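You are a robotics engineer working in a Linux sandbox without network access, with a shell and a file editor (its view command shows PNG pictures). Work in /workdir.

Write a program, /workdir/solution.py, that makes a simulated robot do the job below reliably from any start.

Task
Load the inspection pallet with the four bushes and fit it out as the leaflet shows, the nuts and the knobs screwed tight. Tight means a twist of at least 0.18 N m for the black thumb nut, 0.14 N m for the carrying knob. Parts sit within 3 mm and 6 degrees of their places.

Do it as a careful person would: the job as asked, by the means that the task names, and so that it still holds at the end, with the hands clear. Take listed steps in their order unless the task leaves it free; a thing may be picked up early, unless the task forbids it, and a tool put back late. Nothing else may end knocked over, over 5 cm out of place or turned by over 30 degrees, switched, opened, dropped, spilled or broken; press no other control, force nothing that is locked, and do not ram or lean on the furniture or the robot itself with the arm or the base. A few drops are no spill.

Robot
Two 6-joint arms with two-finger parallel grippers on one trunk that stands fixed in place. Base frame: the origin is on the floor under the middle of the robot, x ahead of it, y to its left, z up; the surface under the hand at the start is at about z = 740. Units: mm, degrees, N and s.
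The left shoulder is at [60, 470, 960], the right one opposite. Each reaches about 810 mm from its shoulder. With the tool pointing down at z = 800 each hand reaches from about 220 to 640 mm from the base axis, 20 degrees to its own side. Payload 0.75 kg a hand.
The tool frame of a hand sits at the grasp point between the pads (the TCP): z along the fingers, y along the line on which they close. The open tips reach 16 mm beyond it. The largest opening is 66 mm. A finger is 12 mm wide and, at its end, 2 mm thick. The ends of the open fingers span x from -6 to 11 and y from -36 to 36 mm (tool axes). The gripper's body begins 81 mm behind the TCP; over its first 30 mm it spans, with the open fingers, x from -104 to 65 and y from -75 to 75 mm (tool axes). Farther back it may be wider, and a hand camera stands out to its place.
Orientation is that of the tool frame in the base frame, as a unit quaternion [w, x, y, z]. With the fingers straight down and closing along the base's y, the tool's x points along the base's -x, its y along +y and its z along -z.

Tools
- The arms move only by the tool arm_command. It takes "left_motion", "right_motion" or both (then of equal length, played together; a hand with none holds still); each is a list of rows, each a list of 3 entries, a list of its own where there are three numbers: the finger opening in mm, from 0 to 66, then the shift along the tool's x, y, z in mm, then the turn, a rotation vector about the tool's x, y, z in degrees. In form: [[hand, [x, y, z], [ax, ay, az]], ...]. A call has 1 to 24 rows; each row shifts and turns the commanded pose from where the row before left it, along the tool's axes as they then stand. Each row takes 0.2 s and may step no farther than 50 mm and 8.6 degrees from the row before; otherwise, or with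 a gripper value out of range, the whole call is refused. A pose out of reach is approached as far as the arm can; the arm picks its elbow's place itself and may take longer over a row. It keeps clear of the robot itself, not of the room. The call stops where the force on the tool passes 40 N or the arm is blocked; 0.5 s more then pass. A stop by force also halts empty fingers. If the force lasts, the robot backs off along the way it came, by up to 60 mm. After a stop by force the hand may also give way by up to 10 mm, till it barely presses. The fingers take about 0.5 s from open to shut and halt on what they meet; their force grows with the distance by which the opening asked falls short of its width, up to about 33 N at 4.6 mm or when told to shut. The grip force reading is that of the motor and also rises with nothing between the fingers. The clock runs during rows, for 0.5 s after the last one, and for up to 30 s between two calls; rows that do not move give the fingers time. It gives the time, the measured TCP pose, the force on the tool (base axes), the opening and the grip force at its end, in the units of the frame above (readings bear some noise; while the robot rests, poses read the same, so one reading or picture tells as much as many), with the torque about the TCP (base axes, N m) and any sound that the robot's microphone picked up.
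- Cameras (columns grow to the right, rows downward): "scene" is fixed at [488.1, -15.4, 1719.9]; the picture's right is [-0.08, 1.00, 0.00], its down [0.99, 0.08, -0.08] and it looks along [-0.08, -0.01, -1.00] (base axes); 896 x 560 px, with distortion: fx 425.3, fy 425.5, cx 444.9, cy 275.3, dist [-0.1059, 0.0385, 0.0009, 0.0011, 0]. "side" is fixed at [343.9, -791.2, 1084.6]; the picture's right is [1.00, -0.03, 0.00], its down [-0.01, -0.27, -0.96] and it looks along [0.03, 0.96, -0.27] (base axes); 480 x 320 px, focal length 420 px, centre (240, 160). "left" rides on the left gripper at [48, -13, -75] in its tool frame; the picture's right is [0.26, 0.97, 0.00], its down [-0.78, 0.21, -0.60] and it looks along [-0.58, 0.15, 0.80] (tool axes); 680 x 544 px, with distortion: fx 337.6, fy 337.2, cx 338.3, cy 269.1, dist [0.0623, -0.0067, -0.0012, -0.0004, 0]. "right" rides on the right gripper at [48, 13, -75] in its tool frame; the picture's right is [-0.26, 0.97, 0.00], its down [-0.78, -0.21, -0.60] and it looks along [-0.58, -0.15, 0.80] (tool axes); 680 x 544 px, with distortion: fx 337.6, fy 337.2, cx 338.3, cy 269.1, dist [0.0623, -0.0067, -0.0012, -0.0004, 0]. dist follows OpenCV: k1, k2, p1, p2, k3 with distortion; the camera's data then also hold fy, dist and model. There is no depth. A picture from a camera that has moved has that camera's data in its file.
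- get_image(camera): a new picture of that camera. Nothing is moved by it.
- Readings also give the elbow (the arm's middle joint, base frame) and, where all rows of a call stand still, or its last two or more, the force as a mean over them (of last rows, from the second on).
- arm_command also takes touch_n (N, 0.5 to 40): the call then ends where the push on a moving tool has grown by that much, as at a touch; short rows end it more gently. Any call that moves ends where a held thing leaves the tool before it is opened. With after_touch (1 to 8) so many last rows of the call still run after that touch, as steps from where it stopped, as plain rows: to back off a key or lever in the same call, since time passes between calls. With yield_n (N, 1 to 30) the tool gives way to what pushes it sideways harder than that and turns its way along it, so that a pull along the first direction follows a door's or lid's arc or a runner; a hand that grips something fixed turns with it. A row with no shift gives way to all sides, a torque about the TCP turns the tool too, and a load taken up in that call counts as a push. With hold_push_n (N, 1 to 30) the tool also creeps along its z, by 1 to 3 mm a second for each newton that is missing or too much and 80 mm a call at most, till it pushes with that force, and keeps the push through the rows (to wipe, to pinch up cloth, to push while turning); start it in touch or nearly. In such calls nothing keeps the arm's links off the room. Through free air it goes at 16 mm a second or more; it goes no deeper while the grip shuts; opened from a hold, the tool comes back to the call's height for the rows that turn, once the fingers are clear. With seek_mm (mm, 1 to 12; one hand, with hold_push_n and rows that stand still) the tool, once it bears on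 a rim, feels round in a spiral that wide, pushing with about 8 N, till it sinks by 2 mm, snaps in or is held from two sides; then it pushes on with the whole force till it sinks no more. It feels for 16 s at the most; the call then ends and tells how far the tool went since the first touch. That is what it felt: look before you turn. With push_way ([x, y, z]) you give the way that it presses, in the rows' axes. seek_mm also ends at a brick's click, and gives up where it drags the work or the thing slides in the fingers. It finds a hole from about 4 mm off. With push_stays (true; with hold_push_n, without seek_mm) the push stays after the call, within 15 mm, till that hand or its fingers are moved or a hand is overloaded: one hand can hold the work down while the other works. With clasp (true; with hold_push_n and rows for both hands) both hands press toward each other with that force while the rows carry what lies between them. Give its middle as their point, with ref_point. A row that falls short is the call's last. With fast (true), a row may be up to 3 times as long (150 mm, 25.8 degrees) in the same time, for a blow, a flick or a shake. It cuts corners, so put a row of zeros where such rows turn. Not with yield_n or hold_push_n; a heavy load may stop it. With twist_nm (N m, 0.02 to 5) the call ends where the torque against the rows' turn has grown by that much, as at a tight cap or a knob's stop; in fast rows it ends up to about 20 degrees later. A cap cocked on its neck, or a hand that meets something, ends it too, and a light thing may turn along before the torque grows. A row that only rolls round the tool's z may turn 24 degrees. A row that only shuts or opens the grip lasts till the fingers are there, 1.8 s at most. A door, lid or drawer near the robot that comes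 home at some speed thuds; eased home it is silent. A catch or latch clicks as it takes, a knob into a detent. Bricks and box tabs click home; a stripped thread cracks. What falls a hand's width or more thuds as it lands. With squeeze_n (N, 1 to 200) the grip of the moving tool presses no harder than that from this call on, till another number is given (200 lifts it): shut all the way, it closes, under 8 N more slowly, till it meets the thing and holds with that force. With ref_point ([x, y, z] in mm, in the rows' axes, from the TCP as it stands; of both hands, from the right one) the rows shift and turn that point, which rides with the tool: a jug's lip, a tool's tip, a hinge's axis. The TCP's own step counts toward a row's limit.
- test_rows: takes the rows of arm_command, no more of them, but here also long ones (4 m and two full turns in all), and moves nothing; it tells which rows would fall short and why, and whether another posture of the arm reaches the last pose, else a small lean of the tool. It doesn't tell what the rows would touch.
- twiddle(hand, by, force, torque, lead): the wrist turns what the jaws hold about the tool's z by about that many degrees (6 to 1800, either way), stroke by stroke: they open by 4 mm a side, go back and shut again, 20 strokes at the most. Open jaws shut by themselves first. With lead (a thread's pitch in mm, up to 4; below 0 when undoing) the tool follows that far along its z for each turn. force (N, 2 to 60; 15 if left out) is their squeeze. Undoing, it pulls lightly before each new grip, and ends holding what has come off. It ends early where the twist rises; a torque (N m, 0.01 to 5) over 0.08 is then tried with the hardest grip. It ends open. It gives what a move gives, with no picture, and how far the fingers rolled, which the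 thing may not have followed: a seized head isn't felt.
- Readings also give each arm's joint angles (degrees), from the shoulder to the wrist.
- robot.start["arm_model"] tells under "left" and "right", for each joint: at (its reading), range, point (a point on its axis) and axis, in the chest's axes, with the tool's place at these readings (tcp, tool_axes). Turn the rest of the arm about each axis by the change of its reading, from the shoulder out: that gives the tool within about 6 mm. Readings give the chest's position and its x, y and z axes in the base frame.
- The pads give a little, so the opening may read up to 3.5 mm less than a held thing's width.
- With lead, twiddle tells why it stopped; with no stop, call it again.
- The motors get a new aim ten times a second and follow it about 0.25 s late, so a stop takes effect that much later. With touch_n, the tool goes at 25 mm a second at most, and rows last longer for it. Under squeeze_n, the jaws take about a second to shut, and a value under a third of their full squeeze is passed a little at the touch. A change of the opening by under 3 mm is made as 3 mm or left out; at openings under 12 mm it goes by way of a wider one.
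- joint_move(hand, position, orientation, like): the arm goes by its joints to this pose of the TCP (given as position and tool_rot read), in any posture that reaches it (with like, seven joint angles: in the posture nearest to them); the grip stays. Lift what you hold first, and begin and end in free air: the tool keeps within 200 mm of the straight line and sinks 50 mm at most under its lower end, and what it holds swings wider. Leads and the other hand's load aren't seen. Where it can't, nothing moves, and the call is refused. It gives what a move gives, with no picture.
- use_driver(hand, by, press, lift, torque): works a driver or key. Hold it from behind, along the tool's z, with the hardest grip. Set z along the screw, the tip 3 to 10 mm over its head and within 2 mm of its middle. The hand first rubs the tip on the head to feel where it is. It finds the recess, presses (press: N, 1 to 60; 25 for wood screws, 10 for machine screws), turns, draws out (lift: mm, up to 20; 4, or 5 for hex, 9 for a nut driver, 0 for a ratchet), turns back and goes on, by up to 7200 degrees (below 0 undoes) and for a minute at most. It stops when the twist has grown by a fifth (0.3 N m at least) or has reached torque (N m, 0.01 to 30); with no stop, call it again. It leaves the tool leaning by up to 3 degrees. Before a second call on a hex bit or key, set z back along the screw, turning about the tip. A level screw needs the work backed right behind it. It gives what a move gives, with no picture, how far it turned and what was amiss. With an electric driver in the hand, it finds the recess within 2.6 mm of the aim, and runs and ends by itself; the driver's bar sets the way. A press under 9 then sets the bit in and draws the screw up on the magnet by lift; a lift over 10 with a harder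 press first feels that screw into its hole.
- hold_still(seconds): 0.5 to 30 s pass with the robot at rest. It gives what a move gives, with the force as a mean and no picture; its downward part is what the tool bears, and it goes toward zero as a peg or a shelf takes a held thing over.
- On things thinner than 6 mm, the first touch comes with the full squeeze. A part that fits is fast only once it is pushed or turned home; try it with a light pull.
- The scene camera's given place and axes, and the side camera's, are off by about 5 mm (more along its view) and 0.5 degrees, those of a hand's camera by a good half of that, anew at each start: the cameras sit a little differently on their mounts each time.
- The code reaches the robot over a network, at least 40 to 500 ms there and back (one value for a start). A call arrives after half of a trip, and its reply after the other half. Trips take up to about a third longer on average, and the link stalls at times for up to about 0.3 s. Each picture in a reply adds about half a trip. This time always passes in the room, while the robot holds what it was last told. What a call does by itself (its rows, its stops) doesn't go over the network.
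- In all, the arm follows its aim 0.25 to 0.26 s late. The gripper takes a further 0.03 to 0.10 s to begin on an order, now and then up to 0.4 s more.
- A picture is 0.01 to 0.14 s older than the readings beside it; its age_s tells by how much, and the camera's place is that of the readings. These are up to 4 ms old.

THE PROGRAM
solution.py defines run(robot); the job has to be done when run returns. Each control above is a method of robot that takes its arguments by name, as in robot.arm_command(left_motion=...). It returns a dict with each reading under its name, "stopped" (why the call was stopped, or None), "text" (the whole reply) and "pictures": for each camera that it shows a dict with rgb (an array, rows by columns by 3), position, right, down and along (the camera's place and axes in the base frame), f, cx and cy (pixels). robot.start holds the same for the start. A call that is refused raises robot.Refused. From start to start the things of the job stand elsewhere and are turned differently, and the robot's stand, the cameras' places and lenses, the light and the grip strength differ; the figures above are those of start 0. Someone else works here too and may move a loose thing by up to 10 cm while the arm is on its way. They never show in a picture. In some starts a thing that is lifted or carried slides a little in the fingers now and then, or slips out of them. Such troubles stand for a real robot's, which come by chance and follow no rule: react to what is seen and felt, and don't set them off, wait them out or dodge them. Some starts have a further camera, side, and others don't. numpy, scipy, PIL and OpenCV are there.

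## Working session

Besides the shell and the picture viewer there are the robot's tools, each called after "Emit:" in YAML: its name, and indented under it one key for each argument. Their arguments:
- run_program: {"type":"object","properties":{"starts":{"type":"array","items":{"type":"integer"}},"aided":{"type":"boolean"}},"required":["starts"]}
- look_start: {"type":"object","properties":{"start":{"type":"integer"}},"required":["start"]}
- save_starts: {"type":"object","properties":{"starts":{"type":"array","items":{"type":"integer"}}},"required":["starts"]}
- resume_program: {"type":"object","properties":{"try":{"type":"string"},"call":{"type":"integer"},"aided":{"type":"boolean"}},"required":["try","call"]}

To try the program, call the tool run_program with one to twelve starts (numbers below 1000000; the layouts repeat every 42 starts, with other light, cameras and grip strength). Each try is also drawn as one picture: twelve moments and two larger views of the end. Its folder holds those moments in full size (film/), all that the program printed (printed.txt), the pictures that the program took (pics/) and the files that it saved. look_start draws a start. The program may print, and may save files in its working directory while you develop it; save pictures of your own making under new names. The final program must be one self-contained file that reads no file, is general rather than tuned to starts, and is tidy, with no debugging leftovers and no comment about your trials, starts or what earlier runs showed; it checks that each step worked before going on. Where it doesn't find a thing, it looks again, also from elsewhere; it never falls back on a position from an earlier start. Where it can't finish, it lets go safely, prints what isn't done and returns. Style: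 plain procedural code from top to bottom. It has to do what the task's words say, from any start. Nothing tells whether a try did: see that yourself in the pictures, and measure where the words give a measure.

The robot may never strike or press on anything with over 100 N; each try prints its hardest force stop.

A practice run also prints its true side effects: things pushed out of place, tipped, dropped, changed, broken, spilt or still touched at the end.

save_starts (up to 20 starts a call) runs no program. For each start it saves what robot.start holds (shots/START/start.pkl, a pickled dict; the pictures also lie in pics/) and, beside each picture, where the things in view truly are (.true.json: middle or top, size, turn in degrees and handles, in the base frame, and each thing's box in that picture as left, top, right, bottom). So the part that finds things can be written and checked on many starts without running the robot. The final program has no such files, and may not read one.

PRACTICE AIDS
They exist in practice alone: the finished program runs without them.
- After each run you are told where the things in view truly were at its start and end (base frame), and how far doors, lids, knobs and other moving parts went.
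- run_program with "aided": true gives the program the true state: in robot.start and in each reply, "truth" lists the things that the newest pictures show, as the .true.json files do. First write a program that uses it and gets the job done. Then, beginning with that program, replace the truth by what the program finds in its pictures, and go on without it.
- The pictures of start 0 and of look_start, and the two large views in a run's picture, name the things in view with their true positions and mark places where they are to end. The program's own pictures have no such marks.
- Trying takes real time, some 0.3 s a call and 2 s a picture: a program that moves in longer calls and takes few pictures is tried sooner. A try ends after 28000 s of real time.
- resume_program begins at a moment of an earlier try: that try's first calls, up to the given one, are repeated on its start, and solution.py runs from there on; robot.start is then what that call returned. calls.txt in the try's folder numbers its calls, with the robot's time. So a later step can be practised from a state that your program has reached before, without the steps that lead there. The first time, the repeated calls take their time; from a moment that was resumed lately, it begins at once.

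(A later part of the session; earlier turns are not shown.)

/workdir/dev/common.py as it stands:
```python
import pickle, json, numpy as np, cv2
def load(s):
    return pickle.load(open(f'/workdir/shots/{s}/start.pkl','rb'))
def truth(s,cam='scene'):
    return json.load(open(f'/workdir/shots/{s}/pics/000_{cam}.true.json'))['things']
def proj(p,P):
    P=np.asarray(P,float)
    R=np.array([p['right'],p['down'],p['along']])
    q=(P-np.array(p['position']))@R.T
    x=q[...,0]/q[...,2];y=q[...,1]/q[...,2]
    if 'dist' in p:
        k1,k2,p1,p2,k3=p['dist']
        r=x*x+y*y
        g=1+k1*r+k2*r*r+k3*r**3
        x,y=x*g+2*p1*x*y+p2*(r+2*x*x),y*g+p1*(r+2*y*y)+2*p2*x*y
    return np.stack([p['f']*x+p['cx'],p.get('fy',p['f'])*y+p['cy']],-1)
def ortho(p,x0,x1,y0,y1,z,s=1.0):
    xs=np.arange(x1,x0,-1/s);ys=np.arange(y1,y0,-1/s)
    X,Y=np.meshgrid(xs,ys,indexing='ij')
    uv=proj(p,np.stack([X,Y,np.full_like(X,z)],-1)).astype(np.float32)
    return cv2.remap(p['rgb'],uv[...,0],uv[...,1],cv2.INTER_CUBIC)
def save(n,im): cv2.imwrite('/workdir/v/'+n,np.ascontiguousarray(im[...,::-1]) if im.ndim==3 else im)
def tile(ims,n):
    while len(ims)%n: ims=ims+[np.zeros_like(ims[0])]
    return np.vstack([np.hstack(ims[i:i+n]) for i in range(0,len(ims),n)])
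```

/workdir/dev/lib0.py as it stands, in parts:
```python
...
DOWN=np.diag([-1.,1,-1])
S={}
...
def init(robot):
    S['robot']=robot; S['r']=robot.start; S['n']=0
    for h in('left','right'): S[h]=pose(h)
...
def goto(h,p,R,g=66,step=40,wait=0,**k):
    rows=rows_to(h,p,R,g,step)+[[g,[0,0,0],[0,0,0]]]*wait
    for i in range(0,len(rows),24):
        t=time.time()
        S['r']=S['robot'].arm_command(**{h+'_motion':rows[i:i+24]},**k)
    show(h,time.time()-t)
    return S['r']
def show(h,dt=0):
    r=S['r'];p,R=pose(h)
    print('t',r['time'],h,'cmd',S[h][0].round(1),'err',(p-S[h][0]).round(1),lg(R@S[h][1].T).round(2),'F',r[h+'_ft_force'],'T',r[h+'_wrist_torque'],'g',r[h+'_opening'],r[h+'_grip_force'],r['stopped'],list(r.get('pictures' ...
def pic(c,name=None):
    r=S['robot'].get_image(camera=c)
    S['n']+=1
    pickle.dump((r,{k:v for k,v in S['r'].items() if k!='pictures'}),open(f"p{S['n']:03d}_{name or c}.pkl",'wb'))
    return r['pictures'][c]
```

View /workdir/runs/004_start0/film.png

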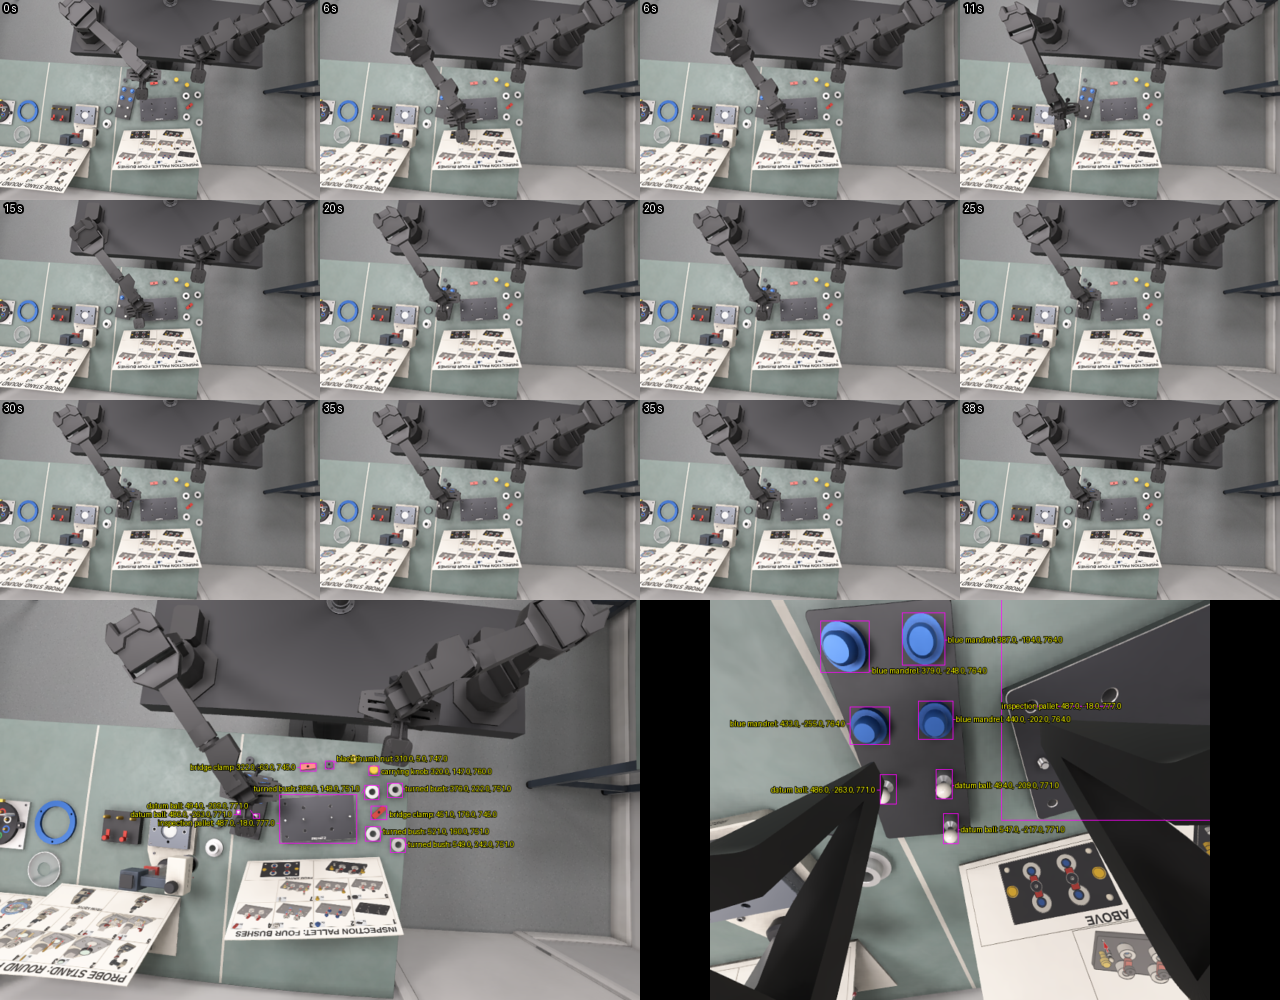

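```bash
cd /workdir/dev; cat > mont.py <<'E'
import sys,glob,cv2,numpy as np
from common import tile
n=int(sys.argv[1]); sc=float(sys.argv[2]); fs=sys.argv[3:]
ims=[]
for f in fs:
    im=cv2.imread(f)
    if im.shape[0]==544: im=np.ascontiguousarray(im[::-1,::-1])
    im=cv2.resize(im,(int(680*sc),int(544*sc)) if ims==[] and im.shape[0]==544 else (ims[0].shape[1::-1] if ims else (int(im.shape[1]*sc),int(im.shape[0]*sc))),interpolation=cv2.INTER_AREA if sc<1 else cv2.INTER_CUBIC)
    cv2.putText(im,f.split('/')[-1][:-4],(5,18),0,0.55,(0,255,255),1)
    ims.append(im)
cv2.imwrite('/workdir/v/m.png',tile(ims,n))
E
python3 mont.py 2 1.3 ../runs/004_start0/pics/0{05,10,12,21}_right.png
```

```text
(no output)
```

View /workdir/v/m.png

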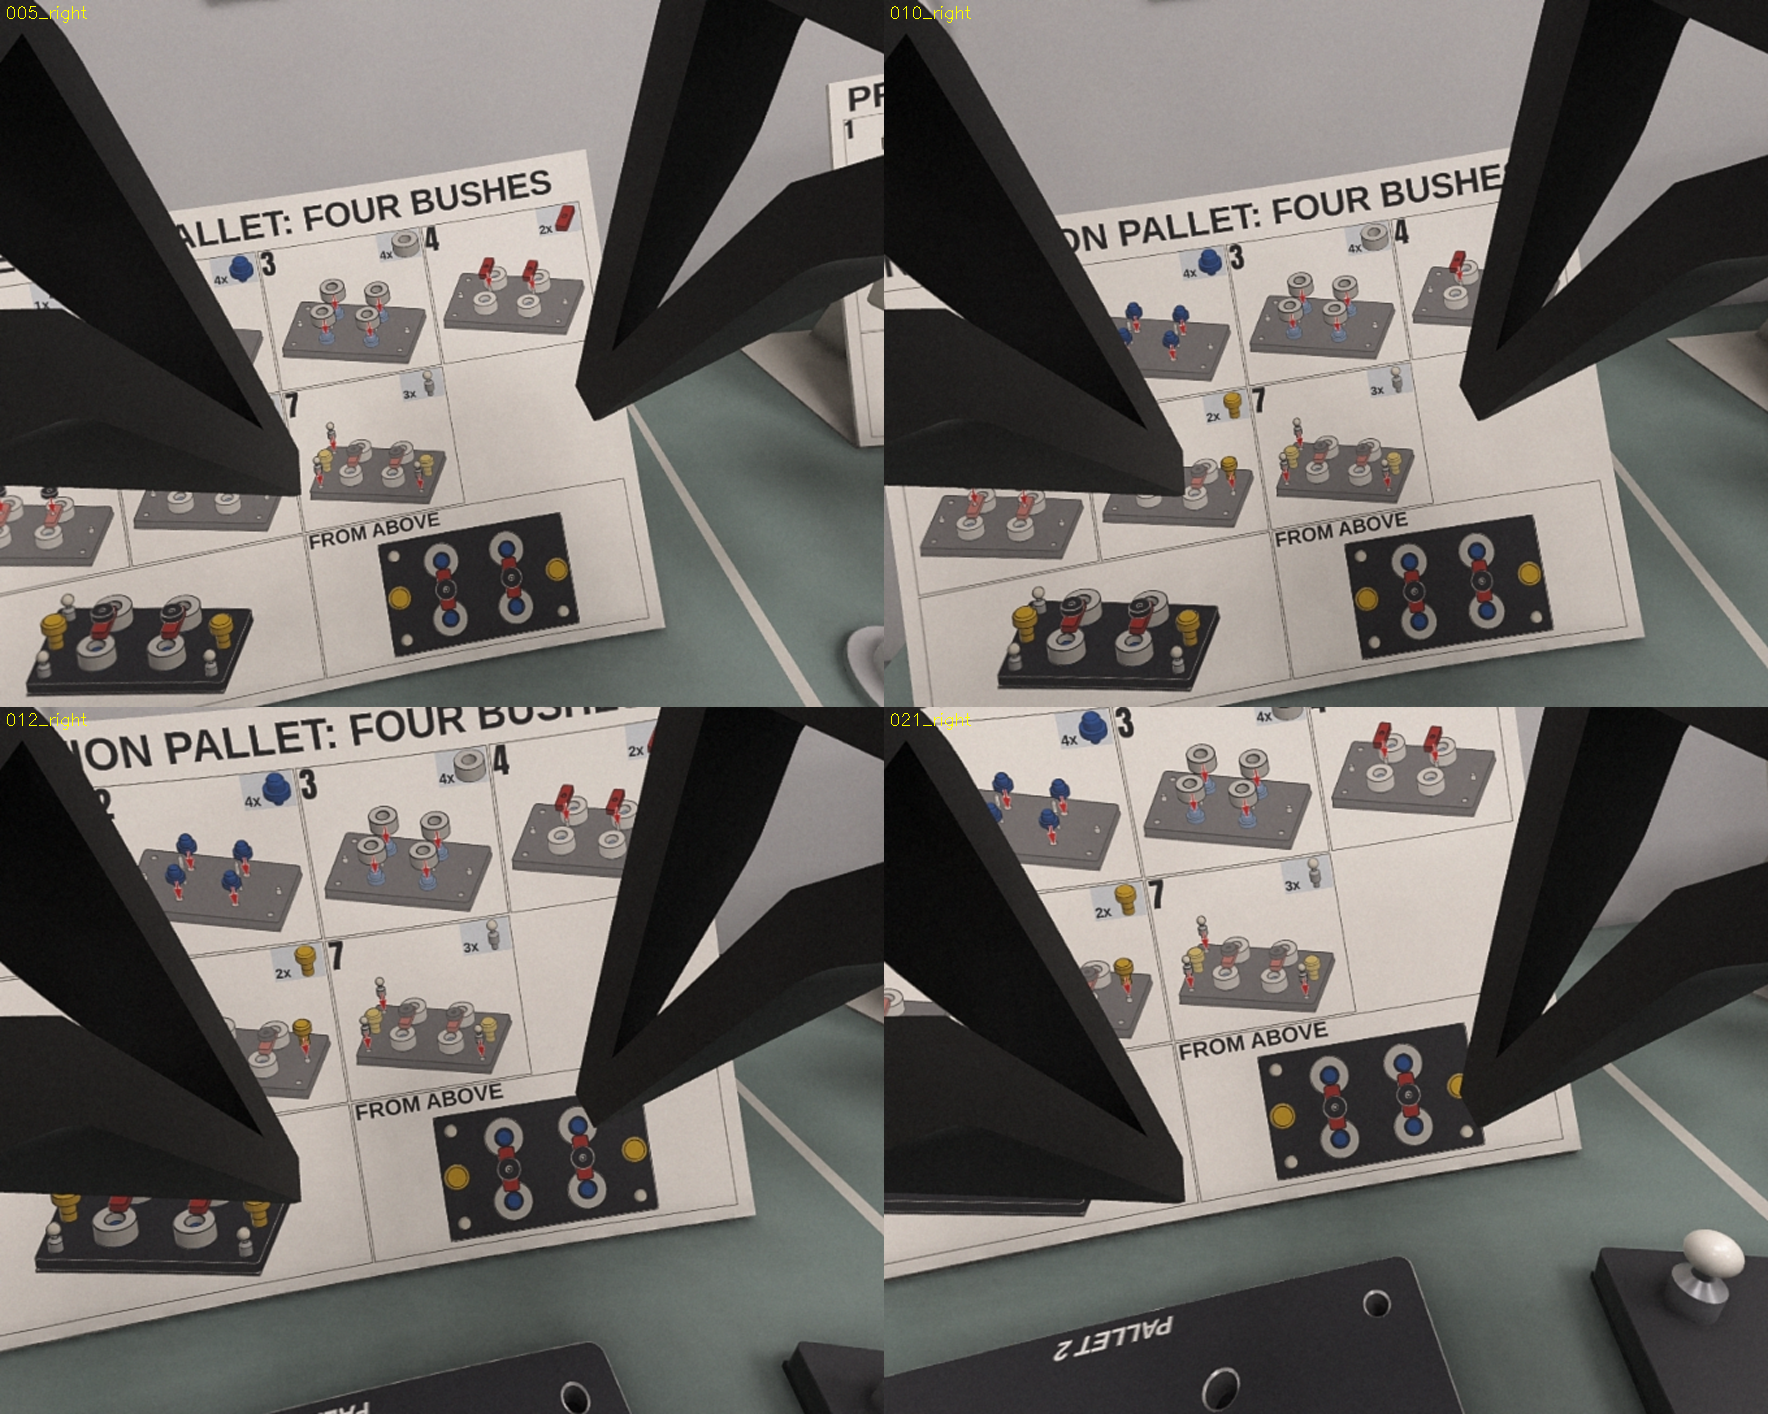

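```bash
cd /workdir/dev; cat > kin.py <<'E'
import numpy as np
from scipy.spatial.transform import Rotation as Rot
def rv(v): return Rot.from_rotvec(np.radians(v)).as_matrix()
def lg(R): return np.degrees(Rot.from_matrix(R).as_rotvec())
def quat(q): return Rot.from_quat([q[1],q[2],q[3],q[0]]).as_matrix()
E
cat > a.py <<'E'
from common import *
from kin import *
import glob
def fk(h,q,L=(300,59.55,300,199.7)):
    s=1 if h=='right' else -1
    R=rv([0,0,s*q[0]])@rv([0,q[1],0]); p=np.array([60,-470*s,960.])+R@[L[1],0,L[0]]
    R=R@rv([0,q[3],0]); p=p+R@[0,0,L[2]]
    R=R@rv([0,0,s*q[4]])@rv([0,q[5],0]); p=p+R@[0,0,L[3]]
    return p,R@rv([0,0,s*q[6]])
for s in range(3):
    d=load(s)
    for h in('left','right'):
        p,R=fk(h,d['arm_model'][h]['at']); print((p-d[h+'_position']).round(2),lg(R@quat(d[h+'_tool_rot']).T).round(2),d['chest position'])
for f in sorted(glob.glob('../runs/004_start0/*.pkl')):
    r,d=pickle.load(open(f,'rb'));h='right'
    p,R=fk(h,d[h+'_joint angles']); print(d[h+'_joint angles'],(p-d[h+'_position']).round(2),lg(R@quat(d[h+'_tool_rot']).T).round(2))
SR=np.array([60,-470]);SL=np.array([60,470])
for s in range(40):
    t=truth(s);P=t[0];c=np.array(P['centre'][:2]);a=np.radians(P['yaw']);R=np.array([[np.cos(a),-np.sin(a)],[np.sin(a),np.cos(a)]])
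    def d(pts): return ' '.join('%d/%d'%(np.linalg.norm(c+R@p-SL),np.linalg.norm(c+R@p-SR)) for p in pts)
    far=max(min(np.linalg.norm(x['centre'][:2]-SL),np.linalg.norm(x['centre'][:2]-SR)) for x in t[1:])
    print(s,'M',d([(-46,35),(46,-35)]),'N',d([(-46,0),(46,0)]),'K',d([(-102,0),(102,0)]),'B',d([(-102,54),(-102,-54),(102,-54)]),'far %d'%far,P['foot_top_z'])
E
python3 a.py
```

```text
[-0.11 -0.03  0.13] [-0.02  0.01 -0.01] [-0.1, -0.1, 960.1]
[-0.2   0.07  0.17] [0.06 0.05 0.07] [-0.1, -0.1, 960.1]
[-0.27  0.15 -0.04] [ 0.08  0.05 -0.05] [-0.1, -0.1, 959.8]
[-0.07  0.03  0.02] [-0.02  0.13  0.01] [-0.1, -0.1, 959.8]
[ 0.14  0.02 -0.23] [ 0.01  0.11 -0.01] [-0.2, 0.1, 959.9]
[-0.12 -0.21  0.07] [-0.06  0.1  -0.  ] [-0.2, 0.1, 959.9]
[38.3, 38.6, 0.0, 46.8, -10.6, 72.8, 27.8] [-0.18  0.24  0.09] [0.07 0.01 0.08]
[42.1, 55.0, 0.0, 15.9, -11.5, 87.3, 28.2] [-0.56  0.14  0.32] [-0.09  0.01 -0.02]
[42.1, 56.1, 0.0, 13.8, -11.6, 88.2, 28.3] [-0.33  0.1   0.13] [-0.08 -0.01  0.03]
[43.1, 46.6, 0.0, 48.2, -13.2, 65.7, 34.4] [ 0.18 -0.27  0.1 ] [-0.07  0.13 -0.  ]
[34.5, 30.8, 0.0, 75.6, -11.4, 52.0, 28.1] [ 0.06 -0.11  0.5 ] [ 0.05 -0.01 -0.01]
[24.9, 22.3, 0.0, 89.8, -6.9, 44.8, 17.0] [-0.12  0.27 -0.15] [-0.06  0.05  0.06]
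[25.7, 22.7, 0.0, 97.4, -8.6, 35.5, 19.8] [-0.26  0.22 -0.51] [-0.11  0.01  0.16]
[42.2, 38.8, 0.0, 69.8, -15.0, 50.5, 37.4] [ 0.08 -0.33  0.22] [-0.06 -0.02 -0.  ]
[37.9, 27.4, 0.0, 83.6, 0.2, 69.2, 37.4] [0.11 0.12 0.53] [ 0.03 -0.07  0.08]
0 M 669/565 631/678 N 687/594 610/651 K 735/563 565/690 B 711/517 763/610 601/729 far 555 [740.0, 813.0]
1 M 622/680 656/567 N 600/655 675/594 K 556/695 722/561 B 593/732 522/660 696/517 far 572 [740.0, 813.0]
2 M 777/514 826/408 N 759/485 841/439 K 711/518 892/419 B 740/561 685/478 871/368 far 607 [740.0, 813.0]
3 M 762/597 796/488 N 740/569 815/518 K 696/606 863/492 B 732/647 663/567 836/444 far 704 [740.0, 813.0]
4 M 786/681 791/567 N 758/656 816/593 K 725/697 855/559 B 771/734 681/663 818/516 far 703 [740.0, 813.0]
5 M 663/605 701/491 N 642/580 719/518 K 597/622 767/485 B 632/658 565/588 743/441 far 656 [740.0, 813.0]
6 M 723/671 743/557 N 698/645 766/585 K 660/685 809/552 B 702/723 620/650 777/508 far 646 [740.0, 813.0]
7 M 732/618 762/506 N 709/592 782/535 K 667/631 828/505 B 705/670 631/594 799/459 far 649 [740.0, 813.0]
8 M 808/623 830/513 N 784/595 852/542 K 744/632 896/516 B 785/673 706/594 864/468 far 727 [740.0, 813.0]
9 M 617/721 637/607 N 592/698 659/631 K 554/741 703/594 B 597/776 514/709 671/554 far 655 [740.0, 813.0]
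10 M 699/673 714/559 N 672/649 737/584 K 636/692 780/548 B 679/727 595/660 746/506 far 597 [740.0, 813.0]
11 M 685/587 724/474 N 664/562 742/501 K 620/603 790/469 B 654/640 588/568 765/425 far 601 [740.0, 813.0]
12 M 626/659 664/546 N 605/634 682/573 K 561/674 730/541 B 596/711 528/639 706/496 far 584 [740.0, 813.0]
13 M 688/638 725/526 N 667/611 743/555 K 623/649 791/526 B 658/688 590/612 765/479 far 578 [740.0, 813.0]
14 M 551/737 577/622 N 526/714 597/646 K 487/758 643/608 B 528/791 449/726 614/568 far 592 [740.0, 813.0]
15 M 730/616 766/505 N 708/588 784/535 K 664/625 832/508 B 700/665 631/587 806/460 far 714 [740.0, 813.0]
16 M 737/647 781/543 N 718/617 797/575 K 671/648 847/555 B 703/693 642/605 824/504 far 692 [740.0, 813.0]
17 M 631/656 665/542 N 609/631 684/568 K 565/673 731/534 B 602/709 531/639 705/491 far 628 [740.0, 813.0]
18 M 716/599 745/486 N 693/574 765/513 K 651/616 811/480 B 690/652 615/582 783/436 far 697 [740.0, 813.0]
19 M 620/733 634/618 N 594/710 657/642 K 559/755 699/603 B 603/788 516/724 666/564 far 634 [740.0, 813.0]
20 M 688/667 720/556 N 665/641 739/584 K 623/679 786/555 B 660/718 588/641 758/509 far 636 [740.0, 813.0]
21 M 653/625 685/511 N 631/602 704/536 K 588/645 751/501 B 626/679 553/613 724/459 far 605 [740.0, 813.0]
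22 M 699/670 713/555 N 672/646 737/580 K 637/690 778/543 B 680/724 595/658 745/502 far 685 [740.0, 813.0]
23 M 711/591 750/480 N 690/564 768/509 K 645/603 816/480 B 679/642 614/566 792/433 far 656 [740.0, 813.0]
24 M 656/648 682/533 N 632/625 703/558 K 592/668 748/522 B 632/702 554/636 719/481 far 711 [740.0, 813.0]
25 M 617/662 643/547 N 593/640 664/571 K 553/685 709/532 B 593/717 515/655 680/493 far 691 [740.0, 813.0]
26 M 653/625 685/511 N 631/602 704/536 K 588/645 751/501 B 626/679 553/613 724/459 far 681 [740.0, 813.0]
27 M 637/747 658/633 N 612/721 680/660 K 574/762 724/627 B 615/799 534/726 693/583 far 590 [740.0, 813.0]
28 M 761/581 809/477 N 743/551 824/509 K 695/583 875/490 B 725/627 668/540 853/438 far 716 [740.0, 813.0]
29 M 758/566 802/458 N 739/537 818/489 K 692/571 868/467 B 723/613 663/531 845/417 far 665 [740.0, 813.0]
30 M 723/623 755/511 N 700/596 775/540 K 657/634 822/511 B 694/673 623/597 794/465 far 655 [740.0, 813.0]
31 M 667/653 709/543 N 647/626 725/573 K 601/662 775/546 B 635/703 571/623 751/498 far 598 [740.0, 813.0]
32 M 654/635 697/524 N 635/608 714/552 K 588/647 763/523 B 622/686 559/609 740/477 far 698 [740.0, 813.0]
33 M 661/628 704/517 N 641/602 720/545 K 595/640 769/516 B 629/679 565/603 746/469 far 660 [740.0, 813.0]
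34 M 617/662 643/547 N 593/640 664/571 K 553/685 709/532 B 593/717 515/655 680/493 far 592 [740.0, 813.0]
35 M 772/528 816/419 N 753/499 832/450 K 706/535 882/427 B 738/576 677/496 859/377 far 652 [740.0, 813.0]
36 M 754/562 798/453 N 735/533 814/484 K 688/569 863/460 B 721/610 659/529 840/411 far 664 [740.0, 813.0]
37 M 792/696 799/583 N 764/670 824/611 K 731/710 863/579 B 776/748 687/674 826/534 far 631 [740.0, 813.0]
38 M 652/622 679/506 N 628/599 700/530 K 588/644 745/492 B 628/677 551/615 716/452 far 594 [740.0, 813.0]
39 M 636/724 676/615 N 615/695 693/645 K 570/730 742/620 B 605/772 539/689 718/571 far 603 [740.0, 813.0]
```

```bash
cd /workdir; cat >> dev/lib0.py <<'E'
SH={'left':np.array([60,470,960.]),'right':np.array([60,-470,960.])}
def ori(yaw,lean): return rv([0,0,yaw])@rv([0,-lean,0])@DOWN
def az(h,p): return np.degrees(np.arctan2(p[1]-SH[h][1],p[0]-60))
def reach(h,p,R): return np.linalg.norm(np.array(p)-199.7*R[:,2]-SH[h])
def auto(h,p,dyaw=0,lean=0,lim=592):
    for l in np.arange(lean,70):
        R=ori(az(h,p)+dyaw,l)
        if reach(h,p,R)<lim: return R
    return None
def extra(r):
    return [l for l in r['text'].split('\n') if not l.startswith(('left_','right_','chest','time'))]
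E
cat dev/lib0.py > solution.py; cat >> solution.py <<'E'
def run(robot):
    init(robot); t0=time.time()
    T=robot.start['truth']; P=T[0]; c=np.array(P['centre']); c[2]=0
    for h,s in (('left',1),('right',-1)):
        p=(300,s*430,1000); goto(h,p,auto(h,p))
    pic('scene'); pic('side')
    print(robot.test_rows(right_motion=[[66,[-600,0,0],[0,0,0]]]))
    for h,s in (('right',-1),('left',1)):
        L=[((0,s*60,900),0,0),((0,s*60,900),40,0),((0,s*60,900),-40,0),((-20,s*60,850),0,0),((-35,s*46,835),0,25),((35,s*46,835),0,0),((35,-s*46,845),0,0),((0,s*102,835),0,0),((0,s*102,835),60,0),((0,s*102,835),-60,0),((-50,s*102,830),0,30),((-50,s*150,880),0,0)]
        if h=='left': L=L[:2]+L[3:6]+L[7:9]
        for d,dy,l in L:
            p=c+d; R=auto(h,p,dy,l)
            if R is None: continue
            r=goto(h,p,R); t=time.time(); pic(h); print(extra(r),time.time()-t)
        seen=set()
        for x in sorted(T[1:],key=lambda x:np.linalg.norm(x['centre']-SH[h])):
            p=np.array(x['centre'])
            if x['name'] in seen or np.linalg.norm((p-SH[h])[:2])>(620 if h=='right' else 500): continue
            seen.add(x['name']); print(x)
            p[2]=880; goto(h,p,auto(h,p))
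            p[2]=x['foot_top_z'][1]+35; goto(h,p,auto(h,p)); pic(h)
            a=np.radians(az(h,p)); p[:2]-=20*np.array([np.cos(a),np.sin(a)]); goto(h,p,auto(h,p,0,25)); pic(h)
            p[2]=880; goto(h,p,auto(h,p))
        p=(300,s*430,1000); R=auto(h,p); q=Rot.from_matrix(R).as_quat()
        r=robot.joint_move(hand=h,position=list(p),orientation=[q[3],*q[:3]]); S['r']=r; S[h]=(np.array(p,float),R); show(h); print(extra(r))
        goto(h,p,R)
    print('real',time.time()-t0)
E
```

```text
(no output)
```

Emit:
run_program:
  starts: [1,17,25]
  aided: true

```text
start 1: the program ran to its end; ended at 90 s after 89 calls; force stops 0; side effects: none; picture: runs/005_start1/film.png
truly, at the start (base frame, mm): inspection pallet middle [480.0, -9.0, 777.0], turned -84.0 degrees; blue mandrel middle [376.0, -206.0, 764.0], turned 91.0 degrees; turned bush middle [379.0, 162.0, 751.0], turned 10.0 degrees; blue mandrel middle [377.0, -260.0, 764.0], turned 91.0 degrees; turned bush middle [377.0, 238.0, 751.0], turned -129.0 degrees; blue mandrel middle [430.0, -205.0, 764.0], turned 91.0 degrees; turned bush middle [453.0, 167.0, 751.0], turned 145.0 degrees; blue mandrel middle [431.0, -259.0, 764.0], turned 91.0 degrees; turned bush middle [545.0, 165.0, 751.0], turned 71.0 degrees; datum ball middle [484.0, -205.0, 771.0], turned 91.0 degrees; datum ball middle [485.0, -259.0, 771.0], turned 91.0 degrees; datum ball middle [538.0, -204.0, 771.0], turned 91.0 degrees; bridge clamp middle [293.0, -200.0, 745.0], turned 130.0 degrees; bridge clamp middle [351.0, -16.0, 745.0], turned 82.0 degrees; black thumb nut middle [302.0, -98.0, 747.0], turned 159.0 degrees; carrying knob middle [259.0, 61.0, 760.0], turned 66.0 degrees
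truly, at the end (base frame, mm): inspection pallet middle [467.0, 5.0, 777.0], turned -79.0 degrees; blue mandrel middle [376.0, -206.0, 764.0], turned 91.0 degrees; turned bush middle [379.0, 162.0, 751.0], turned 10.0 degrees; blue mandrel middle [377.0, -260.0, 764.0], turned 91.0 degrees; turned bush middle [377.0, 238.0, 751.0], turned -129.0 degrees; blue mandrel middle [430.0, -205.0, 764.0], turned 91.0 degrees; turned bush middle [453.0, 167.0, 751.0], turned 145.0 degrees; blue mandrel middle [431.0, -259.0, 764.0], turned 91.0 degrees; turned bush middle [545.0, 165.0, 751.0], turned 71.0 degrees; datum ball middle [484.0, -205.0, 771.0], turned 91.0 degrees; datum ball middle [485.0, -259.0, 771.0], turned 91.0 degrees; datum ball middle [538.0, -204.0, 771.0], turned 91.0 degrees; bridge clamp middle [293.0, -200.0, 745.0], turned 130.0 degrees; bridge clamp middle [351.0, -16.0, 745.0], turned 82.0 degrees; black thumb nut middle [302.0, -98.0, 747.0], turned 159.0 degrees; carrying knob middle [259.0, 61.0, 760.0], turned 66.0 degrees
 0.0 None [] 0.81
["left joints allow a turn about the tool's z of: [170.0, -170.0]"] 1.4012932777404785
t 71.5 left cmd [515.  37. 835.] err [ 0.9  0.2 -0.5] [ 0.15 -0.18  0.02] F [-6.7, 6.5, 0.4] T [0.03, 0.0, -0.01] g 66.0 0.0 None [] 0.77
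["left joints allow a turn about the tool's z of: [170.0, -170.0]"] 1.3418025970458984
t 72.8 left cmd [480.  93. 835.] err [ -0.7   0.8 -13.4] [0.69 0.84 0.18] F [2.8, -2.5, -2.7] T [-0.13, -0.13, 0.05] g 66.0 0.0 None [] 0.8
["left joints allow a turn about the tool's z of: [170.0, -170.0]"] 1.904738187789917
t 75.1 left cmd [480.  93. 835.] err [ -1.5   1.9 -13.2] [ 1.01  0.97 -0.37] F [7.1, -5.3, -2.1] T [0.07, 0.03, 0.01] g 66.0 0.0 None [] 1.19
["left joints allow a turn about the tool's z of: [230.0, -110.0]"] 1.4224529266357422
{'name': 'turned bush', 'centre': [377.0, 238.0, 751.0], 'size': [44.0, 44.0, 22.0], 'yaw': -129.0, 'tilt': 0, 'foot_top_z': [740.0, 762.0]}
t 77.1 left cmd [377. 238. 880.] err [ 1.7 -0.4 -5. ] [ 0.4   0.47 -0.16] F [4.4, -3.7, -0.7] T [0.09, 0.11, -0.07] g 66.0 0.1 None [] 1.17
t 78.3 left cmd [377. 238. 797.] err [ 2.7 -1.9  4. ] [-0.47 -0.69 -0.27] F [1.0, -1.3, 2.5] T [0.13, 0.08, -0.06] g 66.0 0.0 None [] 0.84
t 79.8 left cmd [360.9 249.8 797. ] err [-0.5 -1.3 -3.2] [ 0.49  0.61 -0.66] F [3.5, -2.2, -3.2] T [0.05, 0.03, -0.03] g 66.0 0.0 None [] 0.8
t 81.3 left cmd [360.9 249.8 880. ] err [-2.   1.6 -0.7] [-0.29 -0.15 -0.16] F [-1.9, 1.8, -1.0] T [-0.06, -0.08, -0.01] g 66.0 0.2 None [] 0.86
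{'name': 'carrying knob', 'centre': [259.0, 61.0, 760.0], 'size': [28.0, 28.0, 40.0], 'yaw': 66.0, 'tilt': 0, 'foot_top_z': [740.0, 780.0]}
t 83.1 left cmd [259.  61. 880.] err [-0.8  3.3  0.6] [-0.02 -0.26  0.04] F [-2.8, 5.1, 0.3] T [-0.16, -0.06, 0.02] g 66.0 0.0 None [] 1.01
t 84.1 left cmd [259.  61. 815.] err [ 1.2 -1.1  6.7] [-0.4  -0.42 -0.05] F [0.3, -0.6, 2.2] T [0.1, 0.11, 0.05] g 66.0 0.0 None [] 0.68
t 85.6 left cmd [250.2  79.  815. ] err [ 0.8  1.5 -5.6] [ 1.17 -0.13 -0.16] F [2.4, -5.0, -2.2] T [0.07, 0.1, 0.06] g 66.0 0.1 None [] 0.92
t 87.1 left cmd [250.2  79.  880. ] err [ 0.1  3.6 -0.9] [-0.11 -0.61  0.04] F [-2.2, 5.0, 0.3] T [-0.06, 0.04, 0.02] g 66.0 0.0 None [] 0.84
t 88.9 left cmd [ 300.  430. 1000.] err [ 1.8  0.  -3.8] [ 0.41  0.77 -0.18] F [4.3, -1.0, -0.4] T [0.04, -0.16, 0.02] g 66.0 0.0 None [] 0
[]
t 89.7 left cmd [ 300.  430. 1000.] err [ 1.5  0.  -4. ] [ 0.41  0.77 -0.18] F [4.2, -1.4, 0.3] T [0.02, -0.15, 0.0] g 66.0 0.0 None [] 0.55
real 109.38244152069092

start 17: the program ran to its end; ended at 98 s after 89 calls; force stops 0; side effects: none; picture: runs/005_start17/film.png
truly, at the start (base frame, mm): inspection pallet middle [468.0, -31.0, 777.0], turned -86.0 degrees; blue mandrel middle [355.0, -223.0, 764.0], turned 98.0 degrees; turned bush middle [347.0, 154.0, 751.0], turned 153.0 degrees; blue mandrel middle [363.0, -276.0, 764.0], turned 98.0 degrees; turned bush middle [504.0, 211.0, 751.0], turned 151.0 degrees; blue mandrel middle [408.0, -215.0, 764.0], turned 98.0 degrees; turned bush middle [489.0, 136.0, 751.0], turned -163.0 degrees; blue mandrel middle [416.0, -268.0, 764.0], turned 98.0 degrees; turned bush middle [640.0, 229.0, 751.0], turned -65.0 degrees; datum ball middle [462.0, -207.0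, 771.0], turned 98.0 degrees; datum ball middle [470.0, -260.0, 771.0], turned 98.0 degrees; datum ball middle [515.0, -199.0, 771.0], turned 98.0 degrees; bridge clamp middle [326.0, 235.0, 745.0], turned -110.0 degrees; bridge clamp middle [324.0, -15.0, 745.0], turned -53.0 degrees; black thumb nut middle [417.0, 181.0, 747.0], turned -106.0 degrees; carrying knob middle [345.0, -135.0, 760.0], turned 98.0 degrees
truly, at the end (base frame, mm): inspection pallet middle [466.0, -28.0, 777.0], turned -85.0 degrees; blue mandrel middle [355.0, -223.0, 764.0], turned 98.0 degrees; turned bush middle [347.0, 154.0, 751.0], turned 153.0 degrees; blue mandrel middle [363.0, -276.0, 764.0], turned 98.0 degrees; turned bush middle [504.0, 211.0, 751.0], turned 151.0 degrees; blue mandrel middle [408.0, -215.0, 764.0], turned 98.0 degrees; turned bush middle [489.0, 136.0, 751.0], turned -163.0 degrees; blue mandrel middle [416.0, -268.0, 764.0], turned 98.0 degrees; turned bush middle [640.0, 229.0, 751.0], turned -65.0 degrees; datum ball middle [462.0, -207.0, 771.0], turned 98.0 degrees; datum ball middle [470.0, -260.0, 771.0], turned 98.0 degrees; datum ball middle [515.0, -199.0, 771.0], turned 98.0 degrees; bridge clamp middle [267.0, 195.0, 745.0], turned -108.0 degrees; bridge clamp middle [324.0, -15.0, 745.0], turned -53.0 degrees; black thumb nut middle [417.0, 181.0, 747.0], turned -106.0 degrees; carrying knob middle [345.0, -135.0, 760.0], turned 98.0 degrees
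t joints allow a turn about the tool's z of: [230.0, -110.0]"] 2.001667022705078
{'name': 'bridge clamp', 'centre': [326.0, 235.0, 745.0], 'size': [18.0, 50.0, 10.0], 'yaw': -110.0, 'tilt': 0, 'foot_top_z': [740.0, 750.0]}
t 78.8 left cmd [326. 235. 880.] err [ 2.3 -2.1 -3.5] [ 0.55  0.16 -0.12] F [3.1, -3.8, 0.1] T [0.12, 0.1, 0.01] g 66.0 0.1 None [] 1.47
t 80.1 left cmd [326. 235. 785.] err [ 2.7 -2.2  5.7] [-0.28 -0.75 -0.12] F [1.4, -1.4, 1.8] T [0.09, 0.09, -0.05] g 66.0 0.1 None [] 0.87
t 81.8 left cmd [311.  248.2 785. ] err [ 1.5 -0.3 -3.5] [ 0.67  0.39 -0.33] F [2.6, -1.8, -3.9] T [0.07, 0.02, -0.02] g 66.0 0.0 None [] 1.03
t 83.5 left cmd [311.  248.2 880. ] err [ 0.4  1.8 -5.6] [ 0.54 -0.2  -0.02] F [-0.6, -0.2, -1.9] T [-0.03, -0.05, -0.06] g 66.0 0.1 None [] 0.93
{'name': 'turned bush', 'centre': [347.0, 154.0, 751.0], 'size': [44.0, 44.0, 22.0], 'yaw': 153.0, 'tilt': 0, 'foot_top_z': [740.0, 762.0]}
t 84.8 left cmd [347. 154. 880.] err [0.5 2.1 0.4] [ 0.19 -0.71  0.21] F [-3.5, 3.7, -0.4] T [-0.08, -0.07, 0.01] g 66.0 0.1 None [] 0.71
t 86.1 left cmd [347. 154. 797.] err [ 3.5 -1.2  6.2] [-0.22 -0.78  0.21] F [0.2, -0.5, 2.5] T [0.09, 0.1, 0.01] g 66.0 0.2 None [] 0.8
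t 87.8 left cmd [333.6 168.8 797. ] err [ 2.2  1.1 -3.8] [1.08 0.28 0.09] F [2.9, -3.4, -3.9] T [0.03, 0.07, 0.05] g 66.0 0.1 None [] 0.92
t 89.5 left cmd [333.6 168.8 880. ] err [ 0.1  2.1 -0.4] [-0.02 -0.62 -0.04] F [-3.2, 3.6, 0.5] T [-0.04, -0.06, 0.01] g 66.0 0.0 None [] 0.92
{'name': 'black thumb nut', 'centre': [417.0, 181.0, 747.0], 'size': [26.0, 26.0, 14.0], 'yaw': -106.0, 'tilt': 0, 'foot_top_z': [740.0, 754.0]}
t 90.8 left cmd [417. 181. 880.] err [ 1.2  0.6 -0.2] [ 0.25 -0.33 -0.27] F [-4.8, 3.6, 0.4] T [-0.09, -0.08, -0.02] g 66.0 0.1 None [] 0.95
t 92.1 left cmd [417. 181. 789.] err [ 3.8 -1.7  4.9] [ 0.06 -0.51 -0.27] F [0.8, 0.1, 2.5] T [0.08, 0.11, -0.01] g 66.0 0.1 None [] 0.87
t 93.8 left cmd [401.5 193.6 789. ] err [ 1.3  0.5 -5.8] [0.69 0.66 0.33] F [3.0, -2.5, -3.2] T [0.04, 0.08, 0.01] g 66.0 0.0 None [] 1.29
t 95.5 left cmd [401.5 193.6 880. ] err [ 0.1  1.4 -0.3] [-0.04 -0.47 -0.16] F [-2.0, 3.4, -0.3] T [-0.09, -0.02, 0.0] g 66.0 0.1 None [] 0.97
t 97.2 left cmd [ 300.  430. 1000.] err [ 1.7 -0.5 -3.3] [ 0.16  0.56 -0.06] F [4.1, -1.0, 1.0] T [0.04, -0.16, -0.05] g 66.0 0.1 None [] 0
[]
t 98.1 left cmd [ 300.  430. 1000.] err [ 1.4 -0.5 -3.5] [ 0.16  0.56 -0.06] F [3.6, -1.1, 0.2] T [0.02, -0.17, -0.02] g 66.0 0.1 None [] 0.52
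real 114.68848705291748

start 25: the program ran to its end; ended at 82 s after 83 calls; force stops 0; side effects: none; picture: runs/005_start25/film.png
truly, at the start (base frame, mm): inspection pallet middle [459.0, -15.0, 777.0], turned -90.0 degrees; blue mandrel middle [345.0, -177.0, 764.0], turned 86.0 degrees; turned bush middle [291.0, 127.0, 751.0], turned -137.0 degrees; blue mandrel middle [341.0, -231.0, 764.0], turned 86.0 degrees; turned bush middle [424.0, 174.0, 751.0], turned 113.0 degrees; blue mandrel middle [398.0, -181.0, 764.0], turned 86.0 degrees; turned bush middle [708.0, 228.0, 751.0], turned -74.0 degrees; blue mandrel middle [395.0, -235.0, 764.0], turned 86.0 degrees; turned bush middle [502.0, 188.0, 751.0], turned 164.0 degrees; datum ball middle [452.0, -185.0, 771.0], turned 86.0 degrees; datum ball middle [449.0, -238.0, 771.0], turned 86.0 degrees; datum ball middle [506.0, -188.0, 771.0], turned 86.0 degrees; bridge clamp middle [572.0, 100.0, 745.0], turned -172.0 degrees; bridge clamp middle [347.0, 16.0, 745.0], turned -75.0 degrees; black thumb nut middle [288.0, -108.0, 747.0], turned -87.0 degrees; carrying knob middle [355.0, -326.0, 760.0], turned 10.0 degrees
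truly, at the end (base frame, mm): inspection pallet middle [459.0, -15.0, 777.0], turned -90.0 degrees; blue mandrel middle [345.0, -177.0, 764.0], turned 86.0 degrees; turned bush middle [291.0, 127.0, 751.0], turned -137.0 degrees; blue mandrel middle [341.0, -231.0, 764.0], turned 86.0 degrees; turned bush middle [424.0, 174.0, 751.0], turned 113.0 degrees; blue mandrel middle [398.0, -181.0, 764.0], turned 86.0 degrees; turned bush middle [708.0, 228.0, 751.0], turned -74.0 degrees; blue mandrel middle [395.0, -235.0, 764.0], turned 86.0 degrees; turned bush middle [502.0, 188.0, 751.0], turned 164.0 degrees; datum ball middle [452.0, -185.0, 771.0], turned 86.0 degrees; datum ball middle [449.0, -238.0, 771.0], turned 86.0 degrees; datum ball middle [506.0, -188.0, 771.0], turned 86.0 degrees; bridge clamp middle [572.0, 100.0, 745.0], turned -172.0 degrees; bridge clamp middle [347.0, 16.0, 745.0], turned -75.0 degrees; black thumb nut middle [288.0, -108.0, 747.0], turned -87.0 degrees; carrying knob middle [355.0, -326.0, 760.0], turned 10.0 degrees
0] T [-0.12, -0.05, 0.02] g 66.0 0.0 None [] 1.56
["left joints allow a turn about the tool's z of: [170.0, -170.0]"] 1.5605971813201904
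t 64.7 left cmd [459.  45. 900.] err [ 0.2  0.5 -7.3] [ 0.55  0.33 -0.17] F [-3.6, 3.0, -2.2] T [-0.13, -0.05, 0.02] g 66.0 0.1 None [] 1.11
["left joints allow a turn about the tool's z of: [210.0, -130.0]"] 1.9695770740509033
t 66.6 left cmd [439.  45. 850.] err [  0.    2.3 -11.6] [1.26 0.57 0.22] F [7.5, -8.2, -1.8] T [0.11, 0.03, 0.01] g 66.0 0.1 None [] 1.07
["left joints allow a turn about the tool's z of: [170.0, -170.0]"] 1.4639906883239746
t 68.1 left cmd [424.  31. 835.] err [  0.7   2.4 -11.9] [1.12 1.01 0.02] F [5.0, -5.8, -1.7] T [0.09, 0.08, 0.03] g 66.0 0.0 None [] 0.98
["left joints allow a turn about the tool's z of: [170.0, -170.0]"] 1.4173457622528076
t 69.4 left cmd [494.  31. 835.] err [-1.8  2.   1.5] [-0.12 -0.02  0.12] F [-7.4, 7.0, 0.9] T [0.0, 0.0, 0.01] g 66.0 0.0 None [] 0.75
["left joints allow a turn about the tool's z of: [170.0, -170.0]"] 1.2991771697998047
t 70.5 left cmd [459.  87. 835.] err [  1.3   1.5 -12.1] [0.58 0.51 0.03] F [7.1, -7.3, -1.8] T [-0.06, 0.03, 0.04] g 66.0 0.2 None [] 0.68
["left joints allow a turn about the tool's z of: [170.0, -170.0]"] 1.9193875789642334
t 72.8 left cmd [459.  87. 835.] err [ -0.4   2.  -11.7] [ 0.83  0.7  -0.3 ] F [6.5, -6.8, -2.1] T [0.06, 0.12, -0.02] g 66.0 0.0 None [] 1.22
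["left joints allow a turn about the tool's z of: [230.0, -110.0]"] 1.3212110996246338
{'name': 'turned bush', 'centre': [291.0, 127.0, 751.0], 'size': [44.0, 44.0, 22.0], 'yaw': -137.0, 'tilt': 0, 'foot_top_z': [740.0, 762.0]}
t 75.4 left cmd [291. 127. 880.] err [ 1.5 -0.8 -4.6] [0.78 0.49 0.35] F [3.5, -5.2, -1.6] T [0.09, 0.1, 0.05] g 66.0 0.1 None [] 1.68
t 76.6 left cmd [291. 127. 797.] err [ 3.6 -3.4  6.7] [-0.47 -0.4  -0.06] F [1.2, -0.7, 1.9] T [0.06, 0.07, 0.06] g 66.0 0.1 None [] 0.7
t 78.1 left cmd [279.8 143.6 797. ] err [ 1.  -0.3 -2.7] [ 0.72  0.17 -0.02] F [2.4, -3.5, -2.8] T [0.1, -0.02, -0.03] g 66.0 0.1 None [] 0.82
t 79.6 left cmd [279.8 143.6 880. ] err [1.4 2.4 1.7] [-0.11 -0.46 -0.16] F [-2.8, 3.7, 0.5] T [-0.03, -0.01, 0.0] g 66.0 0.1 None [] 0.82
t 81.2 left cmd [ 300.  430. 1000.] err [ 1.5 -0.6 -3.6] [ 0.4   0.66 -0.18] F [5.1, -0.8, 0.3] T [0.05, -0.15, 0.01] g 66.0 0.0 None [] 0
[]
t 82.0 left cmd [ 300.  430. 1000.] err [ 1.1 -0.6 -3.7] [ 0.41  0.77 -0.29] F [4.3, -0.6, 0.6] T [0.02, -0.16, -0.01] g 66.0 0.1 None [] 0.44
real 101.8270034790039
```

```bash
cd /workdir/runs; ls; tail -qn1 */printed.txt | cut -c1-100; grep -v "^t " 005*1/printed.txt | cut -c1-700 | head -12
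```

```text
002_start1
004_start0
005_start1
005_start17
005_start25
t 38.3 right cmd [428. -18. 900.] err [-1.000e-01 -1.638e+02 -7.300e+00] [-0.11  0.69  0.23] F [5.3,
real 109.38244152069092
real 114.68848705291748
real 101.8270034790039
{'stopped': None, 'text': 'right hand would fall short: row 1 (row 1: the arm is stretched; short by 287.0 mm and 0.0 degrees; no clear posture reaches the last pose from here)', 'right hand would fall short': 'row 1 (row 1: the arm is stretched; short by 287.0 mm and 0.0 degrees; no clear posture reaches the last pose from here)', 'truth': [{'name': 'inspection pallet', 'centre': [480.0, -9.0, 777.0], 'size': [236.0, 140.0, 73.0], 'yaw': -84.0, 'tilt': 0, 'foot_top_z': [740.0, 813.0]}, {'name': 'blue mandrel', 'centre': [376.0, -206.0, 764.0], 'size': [28.0, 28.0, 33.0], 'yaw': 91.0, 'tilt': 0, 'foot_top_z': [748.0, 781.0]}, {'name': 'turned bush', 'centre': [379.0, 162.0, 751.0], 'size': [
["right joints allow a turn about the tool's z of: [170.0, -170.0]"] 1.413060188293457
["right joints allow a turn about the tool's z of: [210.0, -130.0]"] 2.1106224060058594
["right joints allow a turn about the tool's z of: [130.0, -210.0]"] 1.3472981452941895
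["right joints allow a turn about the tool's z of: [170.0, -170.0]"] 1.2326819896697998
["right joints allow a turn about the tool's z of: [170.0, -170.0]"] 1.311605453491211
["right joints allow a turn about the tool's z of: [170.0, -170.0]"] 1.2785923480987549
["right joints allow a turn about the tool's z of: [170.0, -170.0]"] 1.2480156421661377
["right joints allow a turn about the tool's z of: [170.0, -170.0]"] 1.7800962924957275
["right joints allow a turn about the tool's z of: [230.0, -110.0]"] 1.1967236995697021
["right joints allow a turn about the tool's z of: [110.0, -230.0]"] 1.9234931468963623
["right joints allow a turn about the tool's z of: [170.0, -170.0]"] 1.7346415519714355
```

```bash
cd /workdir/dev; ls ../runs/005_start17/pics/*.png | wc -l; python3 mont.py 4 0.72 $(ls ../runs/005_start17/pics/*right.png | tail -n +2 | head -20)
```

```text
39
```

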